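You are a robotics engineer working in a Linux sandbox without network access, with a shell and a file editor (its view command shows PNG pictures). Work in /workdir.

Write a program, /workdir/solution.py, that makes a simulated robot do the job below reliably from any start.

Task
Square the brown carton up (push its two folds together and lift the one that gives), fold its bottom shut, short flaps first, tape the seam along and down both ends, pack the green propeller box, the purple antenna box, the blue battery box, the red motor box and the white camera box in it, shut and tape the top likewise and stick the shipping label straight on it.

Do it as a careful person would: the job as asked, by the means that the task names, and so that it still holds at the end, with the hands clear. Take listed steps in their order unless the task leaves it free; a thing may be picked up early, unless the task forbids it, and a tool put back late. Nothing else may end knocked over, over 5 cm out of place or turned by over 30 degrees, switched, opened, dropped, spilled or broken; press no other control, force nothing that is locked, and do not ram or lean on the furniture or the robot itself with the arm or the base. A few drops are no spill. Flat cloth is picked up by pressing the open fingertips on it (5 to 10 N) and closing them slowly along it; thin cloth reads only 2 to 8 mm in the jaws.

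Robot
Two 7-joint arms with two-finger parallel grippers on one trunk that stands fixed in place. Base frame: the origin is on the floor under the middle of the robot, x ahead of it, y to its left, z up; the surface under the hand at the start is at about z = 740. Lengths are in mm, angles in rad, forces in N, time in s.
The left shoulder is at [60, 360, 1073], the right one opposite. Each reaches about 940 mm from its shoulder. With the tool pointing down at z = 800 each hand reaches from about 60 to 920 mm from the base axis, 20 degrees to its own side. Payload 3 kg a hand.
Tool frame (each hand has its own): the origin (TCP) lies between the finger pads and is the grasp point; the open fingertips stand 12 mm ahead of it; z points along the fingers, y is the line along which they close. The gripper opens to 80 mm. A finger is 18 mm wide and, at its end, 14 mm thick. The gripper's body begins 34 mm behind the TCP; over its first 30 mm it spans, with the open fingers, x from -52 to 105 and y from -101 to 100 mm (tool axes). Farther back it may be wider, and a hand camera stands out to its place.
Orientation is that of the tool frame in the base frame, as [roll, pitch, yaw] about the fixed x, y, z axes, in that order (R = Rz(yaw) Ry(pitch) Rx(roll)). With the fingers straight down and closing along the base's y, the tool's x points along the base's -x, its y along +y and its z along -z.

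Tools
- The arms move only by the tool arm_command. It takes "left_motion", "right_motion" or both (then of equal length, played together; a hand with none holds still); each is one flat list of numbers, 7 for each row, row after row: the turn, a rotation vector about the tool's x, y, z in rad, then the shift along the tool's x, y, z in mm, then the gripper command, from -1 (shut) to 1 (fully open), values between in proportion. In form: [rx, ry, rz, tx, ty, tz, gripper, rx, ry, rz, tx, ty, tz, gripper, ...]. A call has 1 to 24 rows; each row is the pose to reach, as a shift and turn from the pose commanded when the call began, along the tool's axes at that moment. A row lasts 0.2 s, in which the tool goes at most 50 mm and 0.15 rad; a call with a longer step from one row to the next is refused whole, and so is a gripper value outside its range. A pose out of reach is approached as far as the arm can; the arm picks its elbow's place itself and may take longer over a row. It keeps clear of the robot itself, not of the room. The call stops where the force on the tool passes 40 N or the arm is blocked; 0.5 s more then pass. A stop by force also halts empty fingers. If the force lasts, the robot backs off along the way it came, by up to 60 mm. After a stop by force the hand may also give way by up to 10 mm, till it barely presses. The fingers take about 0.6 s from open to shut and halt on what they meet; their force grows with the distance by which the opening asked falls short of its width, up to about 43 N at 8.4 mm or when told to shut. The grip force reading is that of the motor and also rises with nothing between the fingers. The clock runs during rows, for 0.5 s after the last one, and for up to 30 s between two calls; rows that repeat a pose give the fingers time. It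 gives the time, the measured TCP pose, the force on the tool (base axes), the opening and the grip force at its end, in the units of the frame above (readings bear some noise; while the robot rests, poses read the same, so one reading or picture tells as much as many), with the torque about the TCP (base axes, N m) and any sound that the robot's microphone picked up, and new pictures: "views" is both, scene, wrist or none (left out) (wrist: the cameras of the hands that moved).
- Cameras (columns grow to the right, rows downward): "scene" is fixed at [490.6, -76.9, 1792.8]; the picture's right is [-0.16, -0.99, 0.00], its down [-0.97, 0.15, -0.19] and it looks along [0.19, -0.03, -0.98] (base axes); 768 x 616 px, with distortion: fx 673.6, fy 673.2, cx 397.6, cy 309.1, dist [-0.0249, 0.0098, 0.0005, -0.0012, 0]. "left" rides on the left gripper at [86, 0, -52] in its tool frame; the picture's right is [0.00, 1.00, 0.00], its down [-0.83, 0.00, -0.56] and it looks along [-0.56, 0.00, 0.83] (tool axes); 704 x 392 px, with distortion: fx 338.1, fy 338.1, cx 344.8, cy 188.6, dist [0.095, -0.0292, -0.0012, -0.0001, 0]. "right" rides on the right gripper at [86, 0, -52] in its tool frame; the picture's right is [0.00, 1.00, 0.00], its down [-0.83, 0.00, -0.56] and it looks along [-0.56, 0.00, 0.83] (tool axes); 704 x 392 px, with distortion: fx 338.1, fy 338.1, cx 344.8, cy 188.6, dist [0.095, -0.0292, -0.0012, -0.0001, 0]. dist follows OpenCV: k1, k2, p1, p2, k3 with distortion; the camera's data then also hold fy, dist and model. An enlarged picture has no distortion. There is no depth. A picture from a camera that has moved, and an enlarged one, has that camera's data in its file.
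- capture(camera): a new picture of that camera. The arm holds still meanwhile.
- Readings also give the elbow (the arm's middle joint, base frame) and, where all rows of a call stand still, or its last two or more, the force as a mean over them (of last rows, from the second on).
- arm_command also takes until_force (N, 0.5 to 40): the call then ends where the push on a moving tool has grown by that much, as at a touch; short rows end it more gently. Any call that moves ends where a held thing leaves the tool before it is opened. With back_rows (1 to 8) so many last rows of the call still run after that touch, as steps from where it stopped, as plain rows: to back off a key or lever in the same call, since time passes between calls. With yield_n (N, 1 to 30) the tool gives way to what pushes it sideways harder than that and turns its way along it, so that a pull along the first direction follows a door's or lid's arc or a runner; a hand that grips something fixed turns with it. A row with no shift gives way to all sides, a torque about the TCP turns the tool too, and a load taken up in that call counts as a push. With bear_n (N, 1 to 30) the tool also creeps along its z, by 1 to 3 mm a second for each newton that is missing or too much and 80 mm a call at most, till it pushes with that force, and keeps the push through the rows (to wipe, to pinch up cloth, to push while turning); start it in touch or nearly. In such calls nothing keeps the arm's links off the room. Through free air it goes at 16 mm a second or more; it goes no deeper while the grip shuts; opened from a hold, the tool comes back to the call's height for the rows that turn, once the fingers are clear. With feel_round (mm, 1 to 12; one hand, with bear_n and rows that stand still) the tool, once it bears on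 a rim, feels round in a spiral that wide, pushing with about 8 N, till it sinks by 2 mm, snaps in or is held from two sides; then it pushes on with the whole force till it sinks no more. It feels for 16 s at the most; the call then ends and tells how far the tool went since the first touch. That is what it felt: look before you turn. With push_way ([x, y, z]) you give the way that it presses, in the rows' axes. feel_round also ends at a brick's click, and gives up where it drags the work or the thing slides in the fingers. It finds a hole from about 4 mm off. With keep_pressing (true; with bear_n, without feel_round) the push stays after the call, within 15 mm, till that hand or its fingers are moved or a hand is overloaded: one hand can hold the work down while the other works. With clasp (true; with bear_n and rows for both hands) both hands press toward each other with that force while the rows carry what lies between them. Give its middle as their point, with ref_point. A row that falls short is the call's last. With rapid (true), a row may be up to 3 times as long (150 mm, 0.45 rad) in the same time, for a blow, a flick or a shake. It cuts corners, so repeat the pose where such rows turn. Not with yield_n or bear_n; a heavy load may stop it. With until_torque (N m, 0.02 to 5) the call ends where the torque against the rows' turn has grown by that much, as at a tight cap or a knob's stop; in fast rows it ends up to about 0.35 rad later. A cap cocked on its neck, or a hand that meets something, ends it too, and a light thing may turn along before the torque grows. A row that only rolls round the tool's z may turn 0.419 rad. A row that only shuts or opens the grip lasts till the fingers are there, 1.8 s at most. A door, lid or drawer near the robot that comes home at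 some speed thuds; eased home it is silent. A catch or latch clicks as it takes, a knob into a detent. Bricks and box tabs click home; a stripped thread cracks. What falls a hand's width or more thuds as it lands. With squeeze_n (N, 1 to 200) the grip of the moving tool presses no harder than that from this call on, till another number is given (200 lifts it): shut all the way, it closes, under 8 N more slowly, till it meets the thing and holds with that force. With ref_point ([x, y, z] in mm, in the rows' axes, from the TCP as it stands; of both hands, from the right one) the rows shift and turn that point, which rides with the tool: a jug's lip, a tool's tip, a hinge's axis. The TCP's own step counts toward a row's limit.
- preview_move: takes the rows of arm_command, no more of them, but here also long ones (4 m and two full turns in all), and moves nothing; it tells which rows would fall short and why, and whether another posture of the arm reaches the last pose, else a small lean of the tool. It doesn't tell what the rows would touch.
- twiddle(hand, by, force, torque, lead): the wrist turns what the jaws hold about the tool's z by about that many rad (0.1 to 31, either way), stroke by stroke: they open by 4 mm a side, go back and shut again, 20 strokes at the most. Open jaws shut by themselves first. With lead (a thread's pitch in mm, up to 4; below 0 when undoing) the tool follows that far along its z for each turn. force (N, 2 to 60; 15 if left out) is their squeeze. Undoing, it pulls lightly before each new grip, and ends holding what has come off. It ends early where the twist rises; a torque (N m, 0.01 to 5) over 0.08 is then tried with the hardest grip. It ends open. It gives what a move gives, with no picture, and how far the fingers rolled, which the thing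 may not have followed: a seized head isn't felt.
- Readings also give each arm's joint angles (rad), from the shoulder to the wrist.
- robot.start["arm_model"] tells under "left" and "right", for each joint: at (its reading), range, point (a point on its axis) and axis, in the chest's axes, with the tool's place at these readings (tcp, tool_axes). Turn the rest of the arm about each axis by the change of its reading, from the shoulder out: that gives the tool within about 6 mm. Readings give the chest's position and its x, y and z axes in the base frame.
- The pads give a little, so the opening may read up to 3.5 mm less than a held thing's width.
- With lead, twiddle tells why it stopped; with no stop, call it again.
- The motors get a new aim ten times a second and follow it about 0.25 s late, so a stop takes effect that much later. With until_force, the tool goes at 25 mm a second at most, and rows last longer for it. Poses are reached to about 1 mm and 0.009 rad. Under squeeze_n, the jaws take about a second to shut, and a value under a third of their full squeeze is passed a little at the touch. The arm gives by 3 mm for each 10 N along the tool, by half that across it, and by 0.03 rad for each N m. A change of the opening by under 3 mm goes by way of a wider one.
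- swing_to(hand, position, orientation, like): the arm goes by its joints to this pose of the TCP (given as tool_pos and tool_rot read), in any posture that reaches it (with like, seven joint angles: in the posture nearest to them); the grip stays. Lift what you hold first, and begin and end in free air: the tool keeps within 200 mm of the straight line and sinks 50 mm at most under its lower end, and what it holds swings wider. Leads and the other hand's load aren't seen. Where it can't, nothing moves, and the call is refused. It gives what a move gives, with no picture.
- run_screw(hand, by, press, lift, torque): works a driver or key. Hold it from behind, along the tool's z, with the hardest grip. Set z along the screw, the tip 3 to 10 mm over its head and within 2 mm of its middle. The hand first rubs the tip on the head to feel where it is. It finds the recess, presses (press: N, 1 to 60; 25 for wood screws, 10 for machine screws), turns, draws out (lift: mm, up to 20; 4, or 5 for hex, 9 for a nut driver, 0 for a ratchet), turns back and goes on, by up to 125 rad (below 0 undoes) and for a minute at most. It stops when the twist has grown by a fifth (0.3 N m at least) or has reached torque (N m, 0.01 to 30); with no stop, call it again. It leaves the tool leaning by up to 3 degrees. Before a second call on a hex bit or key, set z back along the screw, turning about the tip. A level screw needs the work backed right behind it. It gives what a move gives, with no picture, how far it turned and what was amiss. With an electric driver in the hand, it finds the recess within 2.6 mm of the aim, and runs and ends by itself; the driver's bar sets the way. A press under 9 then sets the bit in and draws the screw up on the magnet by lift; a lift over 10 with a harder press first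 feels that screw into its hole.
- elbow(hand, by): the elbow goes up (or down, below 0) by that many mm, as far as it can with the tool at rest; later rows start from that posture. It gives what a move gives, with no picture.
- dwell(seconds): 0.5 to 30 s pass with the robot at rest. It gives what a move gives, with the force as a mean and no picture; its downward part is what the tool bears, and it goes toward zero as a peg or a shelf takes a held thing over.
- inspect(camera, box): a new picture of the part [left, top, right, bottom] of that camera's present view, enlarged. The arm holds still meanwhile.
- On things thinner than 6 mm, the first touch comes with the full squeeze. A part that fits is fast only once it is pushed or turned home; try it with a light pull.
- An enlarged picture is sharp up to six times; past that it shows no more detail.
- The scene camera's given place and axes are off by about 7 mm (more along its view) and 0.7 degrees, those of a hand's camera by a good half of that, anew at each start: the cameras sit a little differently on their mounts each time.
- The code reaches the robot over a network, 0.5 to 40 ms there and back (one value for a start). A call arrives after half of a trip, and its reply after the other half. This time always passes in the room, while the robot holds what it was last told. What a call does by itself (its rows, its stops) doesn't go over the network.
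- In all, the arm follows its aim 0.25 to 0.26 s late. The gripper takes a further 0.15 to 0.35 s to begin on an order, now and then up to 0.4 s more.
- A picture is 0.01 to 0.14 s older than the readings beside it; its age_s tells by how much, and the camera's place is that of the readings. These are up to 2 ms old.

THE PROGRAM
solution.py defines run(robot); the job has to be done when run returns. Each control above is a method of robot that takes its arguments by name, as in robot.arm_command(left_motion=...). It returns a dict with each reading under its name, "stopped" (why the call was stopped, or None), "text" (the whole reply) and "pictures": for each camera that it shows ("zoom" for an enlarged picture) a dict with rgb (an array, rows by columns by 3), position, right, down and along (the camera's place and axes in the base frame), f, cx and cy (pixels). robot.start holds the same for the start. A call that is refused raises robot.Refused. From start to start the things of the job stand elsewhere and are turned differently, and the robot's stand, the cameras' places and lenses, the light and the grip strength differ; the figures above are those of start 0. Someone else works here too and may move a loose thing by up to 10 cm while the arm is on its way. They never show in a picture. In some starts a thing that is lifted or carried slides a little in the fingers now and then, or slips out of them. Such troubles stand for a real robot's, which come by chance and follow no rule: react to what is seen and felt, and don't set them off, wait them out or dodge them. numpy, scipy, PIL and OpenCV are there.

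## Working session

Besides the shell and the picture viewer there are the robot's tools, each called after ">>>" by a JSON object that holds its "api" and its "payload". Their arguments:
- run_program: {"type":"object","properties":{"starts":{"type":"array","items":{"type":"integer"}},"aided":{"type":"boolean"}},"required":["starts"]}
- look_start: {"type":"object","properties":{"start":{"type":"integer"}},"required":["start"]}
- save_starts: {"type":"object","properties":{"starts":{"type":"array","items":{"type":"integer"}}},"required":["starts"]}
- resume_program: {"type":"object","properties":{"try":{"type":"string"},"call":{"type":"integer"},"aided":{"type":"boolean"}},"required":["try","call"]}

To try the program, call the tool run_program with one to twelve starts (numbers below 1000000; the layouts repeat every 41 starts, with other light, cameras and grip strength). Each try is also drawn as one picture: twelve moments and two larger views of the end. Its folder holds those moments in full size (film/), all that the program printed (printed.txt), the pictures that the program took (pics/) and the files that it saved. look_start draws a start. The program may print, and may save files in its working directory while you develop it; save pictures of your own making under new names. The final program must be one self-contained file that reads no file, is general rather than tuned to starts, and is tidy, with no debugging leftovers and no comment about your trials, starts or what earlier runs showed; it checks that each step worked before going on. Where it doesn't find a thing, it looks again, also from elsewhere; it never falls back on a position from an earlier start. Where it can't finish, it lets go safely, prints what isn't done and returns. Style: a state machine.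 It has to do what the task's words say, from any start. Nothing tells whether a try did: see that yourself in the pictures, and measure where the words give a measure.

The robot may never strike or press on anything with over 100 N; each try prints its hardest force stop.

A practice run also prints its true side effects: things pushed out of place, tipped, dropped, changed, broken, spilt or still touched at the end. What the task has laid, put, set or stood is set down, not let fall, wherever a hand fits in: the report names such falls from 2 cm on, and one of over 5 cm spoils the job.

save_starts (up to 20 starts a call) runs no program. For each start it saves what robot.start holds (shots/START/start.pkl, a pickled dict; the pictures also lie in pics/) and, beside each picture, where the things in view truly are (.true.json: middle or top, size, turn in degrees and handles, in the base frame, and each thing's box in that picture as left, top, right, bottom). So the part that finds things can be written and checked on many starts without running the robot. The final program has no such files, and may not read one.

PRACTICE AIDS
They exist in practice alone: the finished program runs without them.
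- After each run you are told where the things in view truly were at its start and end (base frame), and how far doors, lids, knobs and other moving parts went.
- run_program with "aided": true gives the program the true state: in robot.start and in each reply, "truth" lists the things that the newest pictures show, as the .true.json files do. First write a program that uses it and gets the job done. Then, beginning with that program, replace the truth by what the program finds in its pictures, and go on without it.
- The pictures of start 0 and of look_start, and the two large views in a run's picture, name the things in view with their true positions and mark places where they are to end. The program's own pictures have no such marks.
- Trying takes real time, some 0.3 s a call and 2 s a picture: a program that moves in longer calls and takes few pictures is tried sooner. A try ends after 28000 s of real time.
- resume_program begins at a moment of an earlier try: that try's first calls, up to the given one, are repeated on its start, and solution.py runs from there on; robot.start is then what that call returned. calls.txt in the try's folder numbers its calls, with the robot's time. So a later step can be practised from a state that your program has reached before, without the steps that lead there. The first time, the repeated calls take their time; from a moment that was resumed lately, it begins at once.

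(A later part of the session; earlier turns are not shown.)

```bash
cd /workdir; sed -n 351,705p src/70_job.py
```

```text
        if place.gap(before) > 25:
            return 'clear'
        for gap, up, step in ((14, 20, 48), (10, 5, 10), (7, 1.5, 3), (5, 0, 2)):
            arms.both(lambda hand: [fold_pose(hand, 2, 0, -gap).shifted(up * Z)], place, step=step)
        arms.both(squaring_path, place, step=12, turn=4.5, loaded=True)
        for hand, shifts in (('right', ((0, -30, 0), (0, -50, 20), (0, -100, 50))), ('left', ((0, 25, 0), (0, 60, 100)))):
            arms.go(hand, *(arms.aim[hand].shifted(place.axes @ shift) for shift in shifts), step=6, loaded=True)
        self.carton = Carton('lying', place.moved(0, 46), skew=-16)
        return 'assess'

    def assess(self):
        """See how the carton lies, and go on from there."""
        spot, place = self.table.spot, self.carton.place
        if 'square the carton' in self.todo:
            flat = place if self.carton.attitude == 'flat' else place.moved(0, -46)
            guesses = [Carton('flat', flat)] + [Carton('lying', flat.moved(0, 46), skew=skew) for skew in (-8, -25, -34)]
        elif 'tape the bottom' in self.todo:
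            guesses = [Carton('lying', self.squaring_place.moved(0, 46), skew=-8), Carton('inverted', spot.moved(turn=90))]
        else:
            guesses = [Carton('inverted', place, SHUT), Carton('upright', spot)]
        self.locate_carton(others=guesses)
        attitude = self.carton.attitude
        if attitude != 'flat':
            self.finished('square the carton')
        if attitude == 'inverted':
            return 'fold_shorts' if 'tape the bottom' in self.todo else 'flip'
        return {'flat': 'clear', 'lying': 'stand', 'upright': 'spread'}[attitude]

    def stand(self):
        """Stand the carton on the spot, bottom up and crosswise."""
        lying, spot = self.carton, self.table.spot
        middle = TABLE + CARD / 2 + HALF_SHORT * np.cos(np.radians(lying.skew))
        start = lying.place.moved(0, STAND_OFFSET * np.tan(np.radians(lying.skew)))
        self.carry(clasp_pose, HALF_LONG + CARD / 2, (start, middle + STAND_OFFSET, -45),
                   (spot.moved(STAND_OFFSET), MIDDLE['inverted'] - 1, 45), TABLE + 190)
        self.carton = Carton('inverted', spot.moved(turn=90), skew=3)
        return 'assess'

    def fold_shorts(self):
        attitude = self.carton.attitude
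        least, rest = {'inverted': (84, 90), 'upright': (44, 52)}[attitude]
        for _ in range(3):
            place = self.carton.place
            self.travel(**{hand: short_flap_path(hand, attitude)[0].within(place) for hand in HANDS})
            self.arms.both(lambda hand: short_flap_path(hand, attitude)[1:2], place)
            self.arms.both(lambda hand: short_flap_path(hand, attitude)[2:], place, step=10)
            self.carton = self.carton._replace(flaps=(rest, rest, *self.carton.flaps[2:]))
            self.locate_carton()
            if min(self.carton.flaps[:2]) > least:
                break
        return 'turn' if attitude == 'inverted' else 'fold_longs'

    def turn(self):
        """Bring the carton lengthwise onto the spot by one of its long flaps."""
        here, spot = self.carton.place, self.table.spot
        if here.near(spot, 15, 6):
            return 'fold_longs'
        wall = rot(Z, -self.carton.skew) @ [0, -HALF_SHORT, MIDDLE[self.carton.attitude] + LONG_HINGE]
        grasp = Pose(wall + rot(X, -self.carton.flaps[2]) @ Z * 63, DOWN, 50)
        self.travel(left=REST['left'], right=grasp.within(here).back(60))
        self.pick_up('right', grasp.within(here), CARD, 200)
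        del self.loads['right']
        held = grasp.opened(0)
        self.arms.go('right', *(held.shifted(6 * Z).within(here.toward(spot, share)) for share in np.linspace(0, 1, 19)),
                     held.within(spot), loaded=True)
        self.arms.grip('right', 40)
        self.carton = self.carton._replace(place=spot)
        self.locate_carton()
        return 'turn'

    def fold_longs(self):
        """Bend the long flaps flat; the left hand then holds both down while the right one leaves."""
        arms = self.arms
        if not self.table.gun_lies_at(self.table.gun_stand):
            return 'fetch_gun'
        if self.visits['fold_longs', self.todo[0]] > 1 or self.todo[0].startswith('tape'):
            self.locate_carton(others=[self.carton._replace(flaps=AJAR)])
        attitude, place, flaps, _ = self.carton
        if not place.near(self.table.spot, 30, 9) and -25 < flaps[2] < 65:
            return 'turn'
        paths = {hand: [pose.within(place) for pose in closing_path(hand, attitude, angle)]
                 for hand, angle in zip(HANDS, flaps[:1:-1])}

        def close(*hands):
            self.travel(**{hand: paths[hand][0] for hand in hands})
            arms.move({hand: paths[hand][1:2] for hand in hands})
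            arms.move({hand: paths[hand][2:3] for hand in hands}, step=15)
            if arms.move({hand: paths[hand][3:] for hand in hands}, step=15, loaded=True, until_force=22):
                raise Trouble('the long flaps do not go down')

        if attitude == 'upright' and min(flaps[2:]) < -25:
            hold = [pose.within(place) for pose in holding_path()]
            self.travel(left=hold[0], right=paths['right'][0])
            arms.go('left', hold[1])
            arms.go('left', *hold[2:], step=8)
            close('right')
            arms.go('left', hold[0].shifted(place.axes @ [0, 100, 30]), loaded=True)
            close('left')
        else:
            close(*HANDS)
        arms.go('left', *(long_flap_pose('left', attitude, *stage).within(place)
                          for stage in ((70, 45), (45, 45), (20, 45), (0, 45, 15), (0, 130, 60))), loaded=True)
        self.carton = self.carton._replace(flaps=(90, 90, 90, 50))
        place = self.glance(self.pictures_from(left=self.watch_pose('left', True)))
        self.travel(left=catching_pose(attitude, 0, 110, 70).within(place))
        arms.go('left', catching_pose(attitude, 0, 10, 50).within(place))
        arms.go('left', catching_pose(attitude, 0, 10).within(place))
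        arms.go('left', *(catching_pose(attitude, angle).within(place) for angle in range(0, 91, 10)), step=8, loaded=True)
        arms.go('right', *(long_flap_pose('right', attitude, *stage).within(place)
                           for stage in ((70, 45), (45, 45), (20, 45), (0, 45, 15), (0, 130, 90))), loaded=True)
        arms.go('left', straddle_pose(attitude).within(place), step=3, turn=3, loaded=True)
        if not 4 < arms.force('left')[2] < 30:
            raise Trouble('the left hand does not hold the flaps down')
        self.carton = self.carton._replace(flaps=SHUT)
        self.finished(f'shut the {FACE[attitude]}')
        return 'take_gun'

    def take_gun(self):
        table = self.table
        if table.lies['gun'] != READY or table.room_between_arms(self.carton.place, table.places['gun']) < ARM_ROOM - 15:
            raise Trouble('the gun cannot be taken as it lies')
        grasp = self.reach_for('gun', 'right', gun_grasp().within(table.places['gun']), np.array([0, -60, 120]))
        if grasp is None:
            return 'take_gun'
        way = table.choose_gun_way(grasp, self.carton)
        self.pick_up('right', grasp, 22, 200)
        self.arms.go('right', *way, step=30, loaded=True)
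        return 'tape'

    def tape(self):
        """Roll the tape up the far end, along the seam and down the near end, and cut it."""
        arms, (attitude, place, _, _) = self.arms, self.carton
        lengthwise = place.axes[:, 0]

        def roller(x, up, lean, y=0.0):
            return gun_pose(x, top_of(attitude) + up, lean, y).within(place)

        def roll(stages, way, force, give, depth):
            """Go through some stages, as deep along a way as gives a force or as the grip bears. Gives that depth."""
            for stage in stages:
                opening = arms.opening('right')
                for _ in range(8):
                    arms.go('right', *[roller(*stage).shifted(way * depth)] * 3, step=8, turn=3.5, loaded=True)
                    push = (weight - arms.force('right')) @ way
                    if arms.opening('right') > 27:
                        raise Trouble('the gun is caught')
                    if arms.opening('right') > opening + .55:
                        break
                    depth += np.clip((force - push) * give, -2.5, 2.5)
                    if push > min(force - 1, 4.6):
                        break
                else:
                    raise Trouble('the roller does not meet the carton')
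            return depth

        arms.go('right', drawn_in('right', roller(70, 70, 0, -150)), roller(FAR_WALL + 20, 35, FAR_LEAN),
                roller(FAR_WALL + 20, -10, FAR_LEAN), roller(FAR_WALL + 16, -WALL_TAPE, FAR_LEAN))
        arms.go('right', *[roller(FAR_WALL + 10, -WALL_TAPE, FAR_LEAN)] * 4)
        weight = arms.force('right')
        slip = 3 - roll([(FAR_WALL, -WALL_TAPE, FAR_LEAN)], -lengthwise, 3.3, 1, 1)
        roll([(FAR_WALL, up, FAR_LEAN) for up in (-WALL_TAPE, -30, -11)], -lengthwise, 6, 1.2, 5.5 - slip)
        arms.go('right', *(roller(x + slip, up, lean) for x, up, lean in (
            (FAR_WALL - 3, 0, FAR_LEAN), (FAR_WALL, 12, FAR_LEAN), (112, 24, -7), (99, 24, 0))), step=6, loaded=True)
        if not arms.touch('right', roller(99 + slip, 0, 0), 5):
            raise Trouble('the roller does not meet the carton')
        top = (roller(0, ROLLER_RADIUS, 0).point - arms.pose('right').point)[2] + 1
        before_left_hand = place.local(arms.pose('left').point)[0] + 100
        top = roll([(x, ROLLER_RADIUS, 0) for x in np.linspace(99 + slip, before_left_hand, 4)], -Z, 9, .4, top)

        held = arms.pose('left').opened(None)
        arms.go('left', held.shifted(30 * Z), held.shifted(place.axes @ [-20, 120, 60]),
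                *(steady_pose(attitude, *stage).within(place) for stage in ((50, 60), (20,))))
        arms.go('left', steady_pose(attitude, 10).within(place))
        arms.go('left', steady_pose(attitude, -9).within(place), step=5, loaded=True)

        for x, lean, force in ((-25, -14, 8), (-50, -28, 7), (-76, -40, 6), (-102, -50, 6)):
            top = roll([(x + slip, ROLLER_RADIUS, lean)], -Z, force, .5, top)
        arms.go('right', *(roller(x + slip, ROLLER_RADIUS - top - down, lean)
                           for x, down, lean in ((-108, 0, -50), (-117, -1, -52), (-131, 0, -60), (-131, 19, NEAR_LEAN))), step=5, loaded=True)
        wall = roll([(-FAR_WALL, up, NEAR_LEAN) for up in (-11, -29, -WALL_TAPE)], lengthwise, 5.6, .6, slip - 1)
        for depth in (-4, 6):
            arms.go('right', roller(wall + depth - FAR_WALL, -WALL_TAPE, CUTTING_LEAN), turn=3, loaded=True, until_force=8)
            if 'snap' in arms.reply['text']:
                break
        arms.go('right', roller(-FAR_WALL - 30, -WALL_TAPE, CUTTING_LEAN), step=6, loaded=True)
        return 'put_gun'

    def gun_goal(self):
        """Where the gun belongs by now."""
        return self.table.gun_home if self.taped and self.carton.attitude == 'upright' else self.table.gun_stand

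    def put_gun(self):
        table, (attitude, place, _, _) = self.table, self.carton
        self.taped = True
        grasp = self.loads['right'] = self.loads['right'].carried(table.places['gun'], self.gun_goal())
        table.places['gun'] = self.gun_goal()
        aside = gun_pose(-FAR_WALL - 25, top_of(attitude) - WALL_TAPE, -20, -135).within(place)
        self.arms.go('right', aside, *table.choose_gun_way(grasp, self.carton)[::-1], step=30)
        self.set_down('right', from_afar=False)
        self.arms.go('left', *(steady_pose(attitude, *stage).within(place) for stage in ((20,), (100, 100))), loaded=True)
        return 'check_tape'

    def fetch_gun(self):
        """See where the gun lies, and bring it to where it belongs."""
        if self.taped and self.visits['fetch_gun', self.todo[0]] >= PATIENCE['fetch_gun']:
            print('The gun is not back in its place.')
            return 'check_tape'
        self.locate_carton(others=[] if self.taped else [self.carton._replace(flaps=AJAR)])
        self.rest('left')
        self.find('gun', 'right')
        if self.table.gun_lies_at(self.gun_goal()):
            return 'check_tape' if self.taped else 'fold_longs'
        self.make(self.table.gun_move(self.gun_goal(), self.carton.blocks()))
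        return 'fetch_gun'

    def check_tape(self):
        attitude, place = self.carton[:2]
        top = top_of(attitude)
        views = self.pictures_from(**{hand: gaze(place(70 * SIDE[hand], 0, top - 20),
                                                 downward(place.yaw - 90 * SIDE[hand] - 45, -25), 290) for hand in HANDS})
        self.locate_carton(views)
        covers = []
        for hand, view in zip(HANDS, views):
            seam = np.array([(x * SIDE[hand], 0, top) for x in range(0, 96, 5)], float)
            end = np.array([(108.6 * SIDE[hand], 0, top - down) for down in range(15, 46, 3)], float)
            covers += [tape_cover(view, self.carton.place, points) for points in (seam, end)]
        self.taped = False
        if min(covers) < .5 and self.visits['put_gun', self.todo[0]] < 2:
            return 'fold_longs'
        if min(covers) < .5:
            print(f'The tape on the {FACE[attitude]} may have a gap.')
        self.finished(f'tape the {FACE[attitude]}')
        return 'flip' if attitude == 'inverted' else 'peel'

    def flip(self):
        """Turn the carton over, its taped bottom down."""
        self.carry(flip_pose, HALF_SHORT + CARD / 2, (self.carton.place, MIDDLE['inverted'] - FLIP_OFFSET, -180),
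                   (self.table.spot, MIDDLE['upright'] + FLIP_OFFSET, 0), TABLE + 185)
        self.carton = Carton('upright', self.table.spot)
        return 'assess'

    def spread(self):
        place = self.carton.place
        self.travel(**{hand: spreading_path(hand)[0].within(place) for hand in HANDS})
        self.arms.both(lambda hand: spreading_path(hand)[1:2], place)
        self.arms.both(lambda hand: spreading_path(hand)[2:3], place)
        self.arms.both(lambda hand: spreading_path(hand)[3:], place, step=15, loaded=True)
        self.carton = self.carton._replace(flaps=SPREAD)
        self.locate_carton()
        return 'pack' if max(self.carton.flaps[2:]) < -55 or self.visits['spread', self.todo[0]] > 2 else 'spread'

    def pack(self):
        """See what is in the carton, and put the next box in."""
        arms, table = self.arms, self.table
        above = gaze(self.carton.place(z=TABLE + 20), downward(self.carton.place.yaw, 22), 330)
        views = self.pictures_from(left=above, right=self.watch_pose('right', True))
        self.locate_carton(views)
        self.carton = self.carton._replace(flaps=SPREAD)
        for name in table.loose_boxes():
            area = area_inside(views[0], name, self.carton.place)
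            if area - self.look_alike.setdefault(name, area) < .35 * np.prod(BOXES[name][:2]):
                break
            self.finished(f'pack the {name} box')
            del table.places[name]
        else:
            return 'fold_shorts'
        grasp = table.packing_grasp(name, table.places[name], self.carton.place)
        if not grasp:
            self.make(table.rearrangement([name], functools.partial(table.packing_grasp, carton=self.carton.place),
                                          self.carton.blocks()))
            return 'pack'
        pose = self.reach_for(name, 'left', grasp, -70 * grasp.axes[:, 2])
        if pose is None:
            return 'pack'
        width = pose.opening - 24
        self.pick_up('left', pose, width, 25)
        arms.go('left', pose.shifted(60 * Z).opened(None), step=20, loaded=True)
        _, x, y = PACKING[name]
        inside = Pose(np.array([x, y, TABLE + 72]), downward(0 if x > 0 else -180))
        self.travel(left=inside.within(self.carton.place).raised(TABLE + 250))
        inside = inside.within(self.glance([self.eyes.look(hand) for hand in HANDS]))
        arms.go('left', inside.shifted(110 * Z))
        arms.go('left', inside, until_force=4, step=5)
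        if arms.pose('left').point[2] > inside.point[2] + 16:
            raise Trouble(f'the {name} box does not go down into the carton')
        if arms.opening('left') > width / 2:
            self.look_alike[name] = 0
        del self.loads['left']
        arms.grip('left', width + 5)
        arms.go('left', inside.shifted(170 * Z), step=25, loaded=True)
        return 'pack'

    def peel(self):
        """Pinch the label's free end and draw it off the feeder."""
        arms = self.arms
        self.rest('right')
        pose = label_pinch_pose().within(self.table.places['feeder'])
        pose = self.reach_for('feeder', 'left', pose, 50 * Z - 50 * pose.axes[:, 2])
        if pose is None:
            return 'peel'
        feeder = self.table.places['feeder']
        arms.go('left', pose.back(45))
        arms.go('left', pose.back(30))
        if arms.go('left', pose.shifted(2 * Z), step=5, loaded=True, until_force=8):
            raise Trouble('something is in the way of the fingers')
        arms.go('left', *(pose.shifted(up * Z).opened(opening) for up, opening in PINCH), squeeze_n=200, loaded=True)
        arms.go('left', *(pose.shifted(feeder.axes @ [x, 0, up]).opened(0) for x, up in ((5, 35), (-5, 70), (-20, 120))),
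                step=6, loaded=True)
        left_behind = feeder.all(circle(20, 0, LABEL_HEIGHT, 20))
        if self.eyes.look('left').colour_at('white', left_behind).mean() > .5:
            raise Trouble('the label is still on the feeder')
        return 'stick'

    def stick(self):
        """Lay the label on, far end first; the right hand holds it there while the left one lets go."""
        arms = self.arms
        self.travel(left=label_laying_pose(0, 150).within(self.carton.place), right=self.watch_pose('right', True))
        place = self.glance([self.eyes.look(hand) for hand in HANDS])
        arms.go('left', label_laying_pose(0, 95).within(place))
        arms.go('left', *(label_laying_pose(*stage).within(place)
                          for stage in ((0, 69), (-10, 58), (-19, 44), (-26, 30), (-30, 21), (-32, 15))), step=5)
        press = fingertip([42, 18, top_of('upright')], sideways('right', 51), 4, -9).within(place)
        arms.go('right', press.shifted(place.axes @ [0, -80, 60]), press.shifted(15 * Z))
        arms.go('right', press.shifted(8 * Z))
        arms.go('right', press.shifted(-4 * Z), step=3, loaded=True)
        arms.go('left', *[label_laying_pose(-32, 17, 10).within(place)] * 4,
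                label_laying_pose(-65, 20).within(place), step=3, loaded=True)
        leaving = label_laying_pose(-80, 120).within(place)
        arms.go('left', leaving, leaving.shifted([50, 200, 50]), loaded=True)
        arms.go('right', press.shifted(15 * Z), press.shifted(place.axes @ [0, -150, 100]), loaded=True)
        return 'rub'

    def rub(self):
        """Press the label on all along, and see that it lies straight."""
        top = top_of('upright')
        views = self.locate_carton()
        place = self.carton.place
        label = find_large(label_shape(top), views, place.moved(0, 38), 40, np.arange(-20, 21, 4))
        if label.colour < .3:
            self.arms.grip('left', 0)
            return 'stick'
        dabs = [fingertip([x, 0, top], DOWN, 20).within(label.place) for x in (38, 19, 0, -19, -38)]
        self.travel(left=dabs[0].shifted(40 * Z), right=self.watch_pose('right', True))
        for dab in dabs:
            self.arms.go('left', dab.shifted(10 * Z))
            self.arms.go('left', *[dab.shifted(-4 * Z)] * 3, dab.shifted(10 * Z), step=4, loaded=True)
        views = self.locate_carton()
        label = find_near(label_shape(top), views, label.place)
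        if sure(label) and abs(wrap(label.place.yaw - self.carton.place.yaw, 180)) < 6:
            self.finished('stick the label')
        return None


def run(robot):
    Job(robot).run()
```

```bash
cd /workdir; cat src/30_vision.py
```

```text
# ---------------------------------------------------------------- vision

EDGE_BINS = 12                  # directions of edges that are told apart
UNSEEN = 0.15                   # what a point out of sight counts for
Fit = namedtuple('Fit', 'place extra edges colour seen')


def ramp(value, zero, one):
    return np.clip((value - zero) / (one - zero), 0, 1)


# Colours, from the logarithms of red/green, blue/green and brightness, each relative to the table's.
COLOURS = {
    'red': lambda a, b, v: ramp(a, .35, .6) * ramp(b, -.8, -.5),
    'green': lambda a, b, v: ramp(a, -.25, -.45) * ramp(b, .3, .1),
    'blue': lambda a, b, v: ramp(a, -.35, -.55) * ramp(b, .45, .65),
    'purple': lambda a, b, v: ramp(a, -.3, -.15) * ramp(b, .45, .65),
    'orange': lambda a, b, v: ramp(b, -.45, -.75),
    'white': lambda a, b, v: ramp(b, .08, .2) * ramp(b, .7, .55) * ramp(a, -.5, -.35) * ramp(v, -.8, -.4),
    'brown': lambda a, b, v: ramp(np.abs(a), .25, .15) * ramp(b, .22, .12) * ramp(b, -.7, -.5),
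    'wood': lambda a, b, v: COLOURS['brown'](a, b, v) * ramp(v, -1.1, -.7),
    'dark': lambda a, b, v: ramp(v, -.4, -.7) * ramp(b, -.2, .1),
}


class View:
    """An undistorted picture with its camera, and maps of its edges and colours."""

    def __init__(self, picture):
        self.eye = np.array(picture['position'], float)
        self.axes = np.column_stack([picture['right'], picture['down'], picture['along']])
        self.focal = np.array([picture['f'], picture.get('fy', picture['f'])])
        self.centre = np.array([picture['cx'], picture['cy']])
        self.height, self.width = picture['rgb'].shape[:2]
        lens = np.array([[self.focal[0], 0, self.centre[0]], [0, self.focal[1], self.centre[1]], [0, 0, 1]])
        u, v = cv2.initUndistortRectifyMap(lens, np.array(picture.get('dist', np.zeros(5)), float), None, lens,
                                           (self.width, self.height), cv2.CV_32FC1)
        self.rgb = cv2.remap(picture['rgb'], u, v, cv2.INTER_CUBIC, borderMode=cv2.BORDER_REPLICATE)
        self.valid = (u > 2) & (u < self.width - 3) & (v > 2) & (v < self.height - 3)
        self.valid[[0, -1]] = self.valid[:, [0, -1]] = False
        self.wood = np.zeros(3)
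        self.tool = None
        self.maps = {}

    def remount(self, turn, shift):
        """Turn and shift the camera in the frame of its tool."""
        origin, axes, _ = self.tool
        self.eye = origin + axes @ (turn @ axes.T @ (self.eye - origin) + shift)
        self.axes = axes @ turn @ axes.T @ self.axes

    def project(self, points):
        seen = (points - self.eye) @ self.axes
        return self.centre + self.focal * seen[..., :2] / np.maximum(seen[..., 2:], 1.0)

    def on_plane(self, pixels, z):
        pixels = np.asarray(pixels, float)
        rays = np.concatenate([(pixels - self.centre) / self.focal, np.ones_like(pixels[..., :1])], -1) @ self.axes.T
        return self.eye + rays * (z - self.eye[2]) / np.minimum(rays[..., 2:], -1e-3)

    def cover(self, blocks):
        """Leave out the parts of the picture that these blocks fill."""
        mask = np.zeros((self.height, self.width), np.uint8)
        for block in blocks:
            corners = block.corners()
            ahead = (corners - self.eye) @ self.axes[:, 2] > 10
            if ahead.sum() > 3:
                cv2.fillConvexPoly(mask, cv2.convexHull(self.project(corners[ahead]).astype(np.int32)), 1)
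        self.valid &= mask == 0

    def tones(self):
        if 'tones' not in self.maps:
            red, green, blue = np.moveaxis(np.log(cv2.GaussianBlur(self.rgb.astype(np.float32), (0, 0), .8) + 4), -1, 0)
            self.maps['tones'] = np.stack([red - green, blue - green, green])
        return self.maps['tones']

    def colour(self, name):
        if name not in self.maps:
            share = COLOURS[name](*(self.tones() - self.wood[:, None, None].astype(np.float32)))
            self.maps[name] = np.where(self.valid, share, .3).astype(np.float32)
        return self.maps[name]

    def edges(self, spread=0):
        """Per direction, how surely a sharp edge runs through each pixel, or within the spread of it."""
        if ('edges', spread) in self.maps:
            return self.maps['edges', spread]
        if spread:
            near = np.ones((2 * spread + 1,) * 2, np.uint8)
            maps = [cv2.GaussianBlur(cv2.dilate(m, near), (0, 0), spread / 2) - cv2.blur(m, (41, 41))
                    for m in self.edges()]
        else:
            picture = np.log(self.rgb.astype(np.float32) + 12)
            fine, broad = (self.gradient_forms(picture, sigma) for sigma in (.9, 3.))
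            maps = []
            for angle in np.arange(EDGE_BINS) * np.pi / EDGE_BINS:
                weights = np.float32([np.cos(angle) ** 2, np.sin(2 * angle), np.sin(angle) ** 2])
                across = np.maximum(fine @ weights, 0)
                along = np.maximum(fine[..., 0] + fine[..., 2] - across, 0)
                sharp = np.sqrt(across) - .7 * np.sqrt(along) - np.sqrt(np.maximum(broad @ weights, 0))
                sharp = np.maximum(sharp - .003, 0)
                maps.append(sharp / (sharp + .025))
        self.maps['edges', spread] = np.where(self.valid, np.array(maps), np.float32(UNSEEN))
        return self.maps['edges', spread]

    @staticmethod
    def gradient_forms(picture, sigma):
        smooth = cv2.GaussianBlur(picture, (0, 0), sigma)
        du, dv = (cv2.Sobel(smooth, cv2.CV_32F, *order, scale=1 / 8) for order in ((1, 0), (0, 1)))
        return np.stack([cv2.transform(p, np.full((1, 3), 1 / 3)) for p in (du * du, du * dv, dv * dv)], -1)

    def index(self, pixels):
        u = np.clip(pixels[..., 0] + .5, 0, self.width - 1).astype(np.int32)
        return np.clip(pixels[..., 1] + .5, 0, self.height - 1).astype(np.int32), u

    def sweep(self, points, shifts):
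        """The pixels' flat indices of points (columns) under each of many shifts (rows)."""
        a, b = np.float32((points - self.eye) @ self.axes).T, np.float32(shifts @ self.axes).T[..., None]
        nearness = 1 / np.maximum(a[2] + b[2], 1)
        u, v = (np.clip((a[k] + b[k]) * nearness * float(self.focal[k]) + float(self.centre[k] + .5), 0, size - 1)
                for k, size in enumerate((self.width, self.height)))
        return v.astype(np.int32) * self.width + u.astype(np.int32)

    def tones_at(self, points):
        rows, columns = self.index(self.project(points))
        return self.tones()[:, rows, columns]

    def colour_at(self, name, points):
        return self.colour(name)[self.index(self.project(points))]

    def crossings(self, points, tangents):
        """For points of edges: their pixels, the normals in the picture and the normals' bins."""
        pixels = self.project(points)
        way = self.project(points + tangents) - pixels
        normals = unit(np.stack([-way[:, 1], way[:, 0] + 1e-9], -1))
        bins = np.round(np.arctan2(normals[:, 1], normals[:, 0]) * EDGE_BINS / np.pi).astype(int) % EDGE_BINS
        return pixels, normals, bins

    def edges_at(self, pixels, bins):
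        """Edge evidence at pixels (points by offsets), interpolated."""
        u = np.clip(pixels[..., 0], 0, self.width - 1)
        v = np.clip(pixels[..., 1], 0, self.height - 1) + bins[:, None] * self.height
        return cv2.remap(self.edges().reshape(-1, self.width), u.astype(np.float32), v.astype(np.float32),
                         cv2.INTER_LINEAR)

    def blobs(self, name, z, least):
        """Where the larger patches of a colour lie, if at this height."""
        mask = cv2.morphologyEx((self.colour(name) > .5).astype(np.uint8), cv2.MORPH_CLOSE, np.ones((5, 5), np.uint8))
        _, _, stats, centres = cv2.connectedComponentsWithStats(mask)
        found = []
        for area, centre in zip(stats[1:, cv2.CC_STAT_AREA], centres[1:]):
            point = self.on_plane(centre, z)
            size = area * (np.linalg.norm(point - self.eye) / self.focal[0]) ** 2
            if size > least:
                found.append((point, size))
        return found


def in_sight(view, points, blocks):
    pulled = points + unit(view.eye - points) * .8
    free = np.ones(len(points), bool)
    for block in blocks:
        free &= ~block.grown(-.05).blocks_sight(view.eye, pulled)
    return free


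def placed(blocks, place):
    return [b.carried(place(), place.axes) for b in blocks]


def visible_edges(view, shape, place, screens=(), thin=1):
    """The samples of a shape's edges that nothing hides from this view."""
    which, share = sample_lines(shape.lines, shape.spacing * thin)
    points = place.all(points_on(shape.lines, which, share))
    free = in_sight(view, points, placed(shape.blocks, place) + list(screens))
    return which[free], share[free]


def colour_probes(view, shape, place, screens=()):
    """Local points that should show a colour (+1), and points just outside the outline that should not (-1)."""
    probes = [(name, points, 1) for name, points in shape.spots]
    eye = place.local(view.eye)
    for block in shape.blocks:
        if block.colour:
            rim = shape.spacing
            inner, outer = block.grown(-rim).edges(), block.grown(rim).edges()
            inner, outer = (points_on(e, *sample_lines(e, 3 * rim)) for e in (inner, outer))
            probes += [(block.colour, inner, 1),
                       (block.colour, outer[~block.grown(rim / 2).blocks_sight(eye, outer, np.inf)], -1)]
    probes = [(n, p[in_sight(view, place.all(p), screens)], s) for n, p, s in probes]
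    return [p for p in probes if len(p[1])]


def colour_score(view, probes, place, shifts):
    """How well the colours agree, from -1 to 1, for each shift of the place."""
    total, count = np.zeros(len(shifts)), 0
    for name, points, sign in probes:
        total += sign * view.colour(name).take(view.sweep(place.all(points), shifts)).mean(1)
        count += sign > 0
    return total / max(count, 1)


def search(shape, views, about, radius, turns, screens=(), keep=3):
    """The most likely places within a radius of a place, with headings turned by the given angles."""
    step = max(shape.spacing * .8, radius / 25)
    steps = np.arange(-(radius // step), radius // step + 1) * step
    shifts = np.array([(x, y, 0) for x in steps for y in steps])
    scores = np.zeros((len(turns), len(shifts)))
    for view in views:
        spread = int(np.clip(.6 * step * view.focal[0] / np.linalg.norm(view.eye - about(z=TABLE + 40)), 2, 12))
        for row, turn in zip(scores, turns):
            place = about.moved(turn=turn)
            which, share = visible_edges(view, shape, place, screens, thin=2.5)
            if len(which):
                points = place.all(points_on(shape.lines, which, share))
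                bins = view.crossings(points, unit(np.diff(shape.lines[which], axis=1)[:, 0]) @ place.axes.T)[2]
                row += view.edges(spread).take(view.sweep(points, shifts) + bins * view.valid.size).mean(1)
            row += .5 * colour_score(view, colour_probes(view, shape, place, screens), place, shifts)
    found = []
    for rank in np.argsort(scores, axis=None)[:-300:-1]:
        turn, shift = np.unravel_index(rank, scores.shape)
        place = Place(*(about.xy + shifts[shift, :2]), about.yaw + turns[turn])
        if all(place.gap(p) > 2.5 * step or abs(wrap(place.yaw - p.yaw)) > 15 for p in found):
            found.append(place)
        if len(found) == keep:
            break
    return found


def align(lines_of, values, spans, views, samples_of):
    """Refine parameters till the lines that they give lie on the pictures' edges.

    The first three parameters are searched together and the others one by one, in narrowing ranges.
    """
    values, spans = np.array(values, float), np.array(spans, float)
    grid = np.array(list(itertools.product(np.linspace(-1, 1, 9), repeat=3)))
    line = np.linspace(-1, 1, 25)
    for scale in (1, .45, .18, .06):
        lines = lines_of(values)
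        nudged = [lines_of(values + .01 * d) for d in np.diag(spans)]
        profiles, slopes = [], []
        for view in views:
            which, share = samples_of(view, values)
            points = points_on(lines, which, share)
            pixels, normals, bins = view.crossings(points, unit(lines[which, 1] - lines[which, 0]))
            inside = view.valid[view.index(pixels)]
            if inside.sum() < 5:
                continue
            slope = np.column_stack([((view.project(points_on(n, which, share)) - pixels) * normals).sum(1)
                                     for n in nudged])[inside] * 100 * scale
            reach = np.abs(slope[:, :3]).sum(1).mean() * 2 + 2
            offsets = np.linspace(-reach, reach, 81)
            profile = view.edges_at(pixels[inside, None] + normals[inside, None] * offsets[:, None], bins[inside])
            blur = max(.4, np.abs(slope[:, :3]).max(1).mean() / 7) * 40 / reach
            profiles.append(cv2.GaussianBlur(profile, (2 * int(3 * blur + 1) + 1, 1), blur))
            slopes.append(slope * 40 / reach)
        if not profiles:
            break
        profile, slope = np.concatenate(profiles), np.concatenate(slopes)
        rows = np.arange(len(profile))

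        def best(trials):
            columns = np.clip(trials @ slope.T + 40.5, 0, 80).astype(np.int32)
            return trials[np.argmax(profile[rows, columns].mean(1) - 1e-4 * (trials ** 2).sum(1))]

        step = best(np.pad(grid, ((0, 0), (0, len(values) - 3))))
        for k in range(3, len(values)):
            step = best(step + np.outer(line, np.eye(len(values))[k]))
        values += step * spans * scale
    return values


def judge(shape, place, views, screens=()):
    """How well edges and colours agree with the shape at this place, and how much of it the best view shows."""
    edges, colours, seen = [], [], []
    for view in views:
        which, share = visible_edges(view, shape, place, screens)
        points = place.all(points_on(shape.lines, which, share))
        pixels, normals, bins = view.crossings(points, unit(np.diff(shape.lines[which], axis=1)[:, 0]) @ place.axes.T)
        inside = view.valid[view.index(pixels)]
        if inside.sum() > 5:
            across = pixels[inside, None] + normals[inside, None] * np.linspace(-1, 1, 3)[:, None]
            edges.append(view.edges_at(across, bins[inside]).max(1).mean())
            colours.append(colour_score(view, colour_probes(view, shape, place, screens), place, np.zeros((1, 3)))[0])
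            seen.append(inside.mean())
    if not seen:
        return 0.0, 0.0, 0.0
    weights = np.square(seen)
    return np.average(edges, weights=weights), np.average(colours, weights=weights), max(seen)


def refine(make, views, place, extra=(), extra_spans=(), screens=(), span=None):
    """Fit a shape's place, and the further parameters of its maker, from a near guess."""
    shape = make(*extra)
    size = np.abs(shape.lines[..., :2]).max()
    span = span or shape.spacing

    def lines_of(values):
        return Place(*values[:3]).all(make(*values[3:]).lines)

    def samples_of(view, values):
        return visible_edges(view, make(*values[3:]), Place(*values[:3]), screens)

    values = align(lines_of, [*place, *extra], [span, span, np.degrees(span / size), *extra_spans], views, samples_of)
    place, extra = Place(*values[:3]), tuple(values[3:])
    return Fit(place, extra, *judge(make(*extra), place, views, screens))


def merit(fit):
    return (fit.edges + fit.colour) * min(1.0, .3 + fit.seen)


def calibrate(view, origin, axes, opening):
    """How the hand's camera truly sits, from its view of the pads: a shift in the tool's axes and a roll.

    Also gives how well the pads' outline was matched.
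    """
    pads = pads_shape(opening)
    which, share = sample_lines(pads, 1.0)
    local = points_on(pads, which, share)
    points = origin + local @ axes.T
    pixels, normals, bins = view.crossings(points, unit(np.diff(pads[which], axis=1)[:, 0]) @ axes.T)
    middles = view.project(origin + np.outer(np.sign(local[:, 1]), Y * (opening / 2 + 3)) @ axes.T)
    outward = 2.5 * normals * np.sign(((pixels - middles) * normals).sum(1, keepdims=True))
    shifts = np.array(list(itertools.product(np.arange(-14, 14.1), repeat=3)))
    trials = view.project(points - (shifts @ axes.T)[:, None])
    bright = np.where(view.valid, view.tones()[2], np.nan)
    contrast = np.clip(bright[view.index(trials + outward)] - bright[view.index(trials - outward)], -.8, .8)
    guess = shifts[np.argmax(np.nan_to_num(contrast, nan=.2).mean(1))]

    def lines_of(values):
        return view.eye + (origin + (pads - values[:3]) @ axes.T - view.eye) @ rot(view.axes[:, 2], values[3])

    values = align(lines_of, [*guess, 0], [1.5, 1.5, 1.5, 1], [view], lambda *_: (which, share))
    pixels = view.project(points_on(lines_of(values), which, share))
    return values[:3], values[3], view.edges_at(pixels[:, None], bins).mean()


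def best_fit(make, views, guesses, **options):
    fits = [refine(make, views, guess, **options) for guess in guesses]
    return max(fits, key=merit, default=None)


def find_near(shape, views, place, screens=()):
    return refine(lambda: shape, views, search(shape, views, place, 16, np.arange(-6, 7, 3), screens, keep=1)[0],
                  screens=screens)


def patches(views, colour, z, least, most):
    """Places on the table where patches of a colour and of about the right size are seen."""
    found = []
    for view in views:
        for point, size in view.blobs(colour, z, least):
            on_table = 200 < point[0] < 1150 and -850 < point[1] < 750
            if size < most and on_table and all(np.linalg.norm(point - p) > 20 for p in found):
                found.append(point)
    return found


def showing(views, point):
    return [v for v in views if v.valid[v.index(v.project(point))]]


def find_box(views, colour, size, screens=()):
    length, width, height = size
    shape, fits = box_shape(colour, size), []
    turns = np.arange(0, 90 if length == width else 180, 7.5)
    for point in patches(views, colour, TABLE + height / 2, .2 * length * width, 4 * length * width):
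        near = showing(views, point)
        guesses = search(shape, near, Place(*point[:2], 0), 20, turns, screens, keep=2)
        fits.append(best_fit(lambda: shape, near, guesses, screens=screens))
    return max(fits, key=merit, default=None)


def find_gun(views, lie, screens=()):
    """Find the gun from a red patch: the roll's hub if that faces up, else the handle."""
    shape, fits = gun_shape(lie), []
    mark = shape.spots[-1][1].mean(0) if lie == READY else shape.blocks[0].centre
    for point in patches(views, 'red', mark[2], 1800, 9000):
        near = showing(views, point)
        poses = [Place(*point[:2], yaw).moved(*-mark[:2]) for yaw in range(-180, 180, 5)]
        pose = max(poses, key=lambda p: sum(colour_score(v, colour_probes(v, shape, p), p, np.zeros((1, 3)))[0]
                                            for v in near))
        guesses = search(shape, near, pose, 25, np.arange(-12, 13, 3), screens, keep=1)
        fits.append(best_fit(lambda: shape, near, guesses, screens=screens))
    return max(fits, key=merit, default=None)


def find_feeder(views):
    shape, fits = feeder_shape(), []
    for point in patches(views, 'white', LABEL_HEIGHT, 1500, 12000):
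        near = showing(views, point)
        if any(v.colour_at('dark', circle(*point, 55)).mean() > .35 for v in near):
            fits.append(best_fit(lambda: shape, near, search(shape, near, Place(*point[:2], 0), 25,
                                                             np.arange(-180, 180, 8), keep=2)))
    return max(fits, key=merit, default=None)


def find_large(shape, views, about, radius, turns):
    """Find a large thing in a wide area: roughly first, then finely."""
    return max((find_near(shape, views, rough) for rough in search(shape, views, about, radius, turns, keep=4)),
               key=merit)


def find_table_edge(views):
    """The x of the table's near edge, where the floor's colour gives way to the wood's."""
    xs = np.arange(100, 560, 4)
    points = np.array([[(x, y, TABLE) for y in range(-600, 400, 20)] for x in xs], float)
    wood = np.mean([view.colour_at('wood', points).mean(1) for view in views], axis=0)
    return float(xs[np.argmax(np.correlate(wood, np.repeat([-1, 1], 10), 'valid')) + 10])


def support(views, lines, blocks, spacing):
    """How many samples of these lines lie on edges, less a toll for each one in sight."""
    which, share = sample_lines(lines, spacing)
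    points, tangents = points_on(lines, which, share), unit(np.diff(lines[which], axis=1)[:, 0])
    total = 0.0
    for view in views:
        pixels, normals, bins = view.crossings(points, tangents)
        free = in_sight(view, points, blocks) & view.valid[view.index(pixels)]
        if free.any():
            across = pixels[free, None] + normals[free, None] * np.linspace(-1.5, 1.5, 4)[:, None]
            total += (view.edges_at(across, bins[free]).max(1) - .25).sum()
    return total


def find_flaps(views, attitude, place, flaps, skew):
    """The angles of the upper flaps, each tried over its whole range; a hidden one keeps its guess."""
    flaps = list(flaps)
    for k in (2, 3) if min(flaps[2:]) > 12 else (2, 3, 0, 1):
        def score(angle):
            blocks = placed(carton_shape(attitude, flaps[:k] + [angle] + flaps[k + 1:], skew).blocks, place)
            return support(views, blocks[k].edges(), blocks, 8) - 2 * min(1, abs(angle - flaps[k]) / 30)
        flaps[k] = max(np.arange(-100, 101, 3), key=score)
    return flaps


def find_carton(views, attitude, about, flaps, skew, radius):
    """Fit the opened carton. Gives the fit, the angles of the flaps and the skew. Shut flaps are taken to stay so."""
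    def make(skew, *angles):
        return carton_shape(attitude, angles or flaps, skew)

    shape, loose = make(skew), () if flaps == SHUT else flaps
    guesses = search(shape, views, about, radius, np.arange(-30, 31, 5)) if radius else [about]
    guesses = [search(shape, views, guess, 17, np.arange(-6, 7, 3), keep=1)[0] for guess in guesses]
    fit = best_fit(make, views, guesses, extra=(skew, *loose), extra_spans=(8, *[10] * len(loose)))
    if loose and attitude != 'lying':
        loose = find_flaps(views, attitude, fit.place, fit.extra[1:], fit.extra[0])
        fit = refine(make, views, fit.place, (fit.extra[0], *loose), (3, 4, 4, 4, 4), span=5)
    return fit, fit.extra[1:] or flaps, fit.extra[0]


def area_inside(view, colour, place):
    """How many square mm of a colour lie in the upright carton."""
    floor = np.array([(x, y, TABLE + 45) for x in range(-96, 97, 4) for y in range(-68, 69, 4)], float)
    return 16 * np.sum(view.colour_at(colour, place.all(floor)) > .5)


def tape_cover(view, place, points):
    """The share of these points on the carton's middle plane beside which the colour differs from the bare card's."""
    middle, *sides = (view.tones_at(place.all(points + y * Y)) for y in (8, -42, 42))
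    return np.mean(np.min([np.linalg.norm(middle - side, axis=0) for side in sides], axis=0) > .1)


class Eyes:
    """Takes pictures and keeps what is known of the cameras: their true mounting and the table's colour in each."""

    def __init__(self, robot, arms):
        self.robot, self.arms = robot, arms
        self.mounts = {hand: (np.eye(3), np.zeros(3)) for hand in HANDS}
        self.wood = {}
        self.given = {}             # each camera's stated place and axes, in its tool's frame
        for hand in HANDS:
            view, tool = View(robot.start['pictures'][hand]), arms.pose(hand)
            self.given[hand] = (view.eye - tool.point) @ tool.axes, tool.axes.T @ view.axes

    def capture(self, hand):
        view = View(self.robot.capture(camera=hand)['pictures'][hand])
        eye, axes = self.given[hand]
        tool = view.axes @ np.linalg.inv(axes)
        view.tool = view.eye - tool @ eye, tool, self.arms.opening(hand)
        return view

    def look(self, hand):
        view = self.capture(hand)
        origin, axes, opening = view.tool
        view.wood = self.wood.get(hand, view.wood)
        view.remount(*self.mounts[hand])
        view.cover([block.carried(origin, axes) for block in finger_blocks(opening)])
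        return view

    def mount(self, hand):
        """Correct a hand camera's place by its view of the open fingers. Tells whether they were seen well."""
        view = self.capture(hand)
        origin, axes, _ = view.tool
        shift, roll, evidence = calibrate(view, *view.tool)
        if evidence > .35:
            eye, turn = (view.eye - origin) @ axes, rot(view.axes[:, 2] @ axes, roll)
            self.mounts[hand] = turn, shift + eye - turn @ eye
        return evidence > .35

    def trim(self, hand, views, shape, place):
        """Correct the camera's remaining tilt, in these views too: the last two must agree on a flat thing's place."""
        fits = [refine(lambda: shape, [view], place) for view in views[-2:]]
        if min(fit.edges for fit in fits) < .4 or min(fit.seen for fit in fits) < .45:
            return
        point = place(z=TABLE + 10)
        drifts = []
        for view in views[-2:]:
            moves = np.cross(view.axes.T[:2], point - view.tool[0])
            ray = point - view.eye
            drifts.append((moves - np.outer(moves[:, 2], ray / ray[2]))[:, :2].T)
        tilt = np.linalg.solve(drifts[0] - drifts[1], fits[1].place.xy - fits[0].place.xy)
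        if np.linalg.norm(tilt) < .03:
            turn = Rotation.from_rotvec(views[0].axes[:, :2] @ tilt @ views[0].tool[1]).as_matrix()
            self.mounts[hand] = tuple(turn @ part for part in self.mounts[hand])
            for view in views:
                view.remount(turn, np.zeros(3))

    def learn_wood(self, camera, views):
        points = np.array([(x, y, TABLE) for x in range(420, 800, 10) for y in range(-650, 300, 10)], float)
        tones = [view.tones_at(points)[:, view.valid[view.index(view.project(points))]] for view in views]
        self.wood[camera] = np.median(np.hstack(tones), axis=1)
        for view in views:
            view.wood = self.wood[camera]
```

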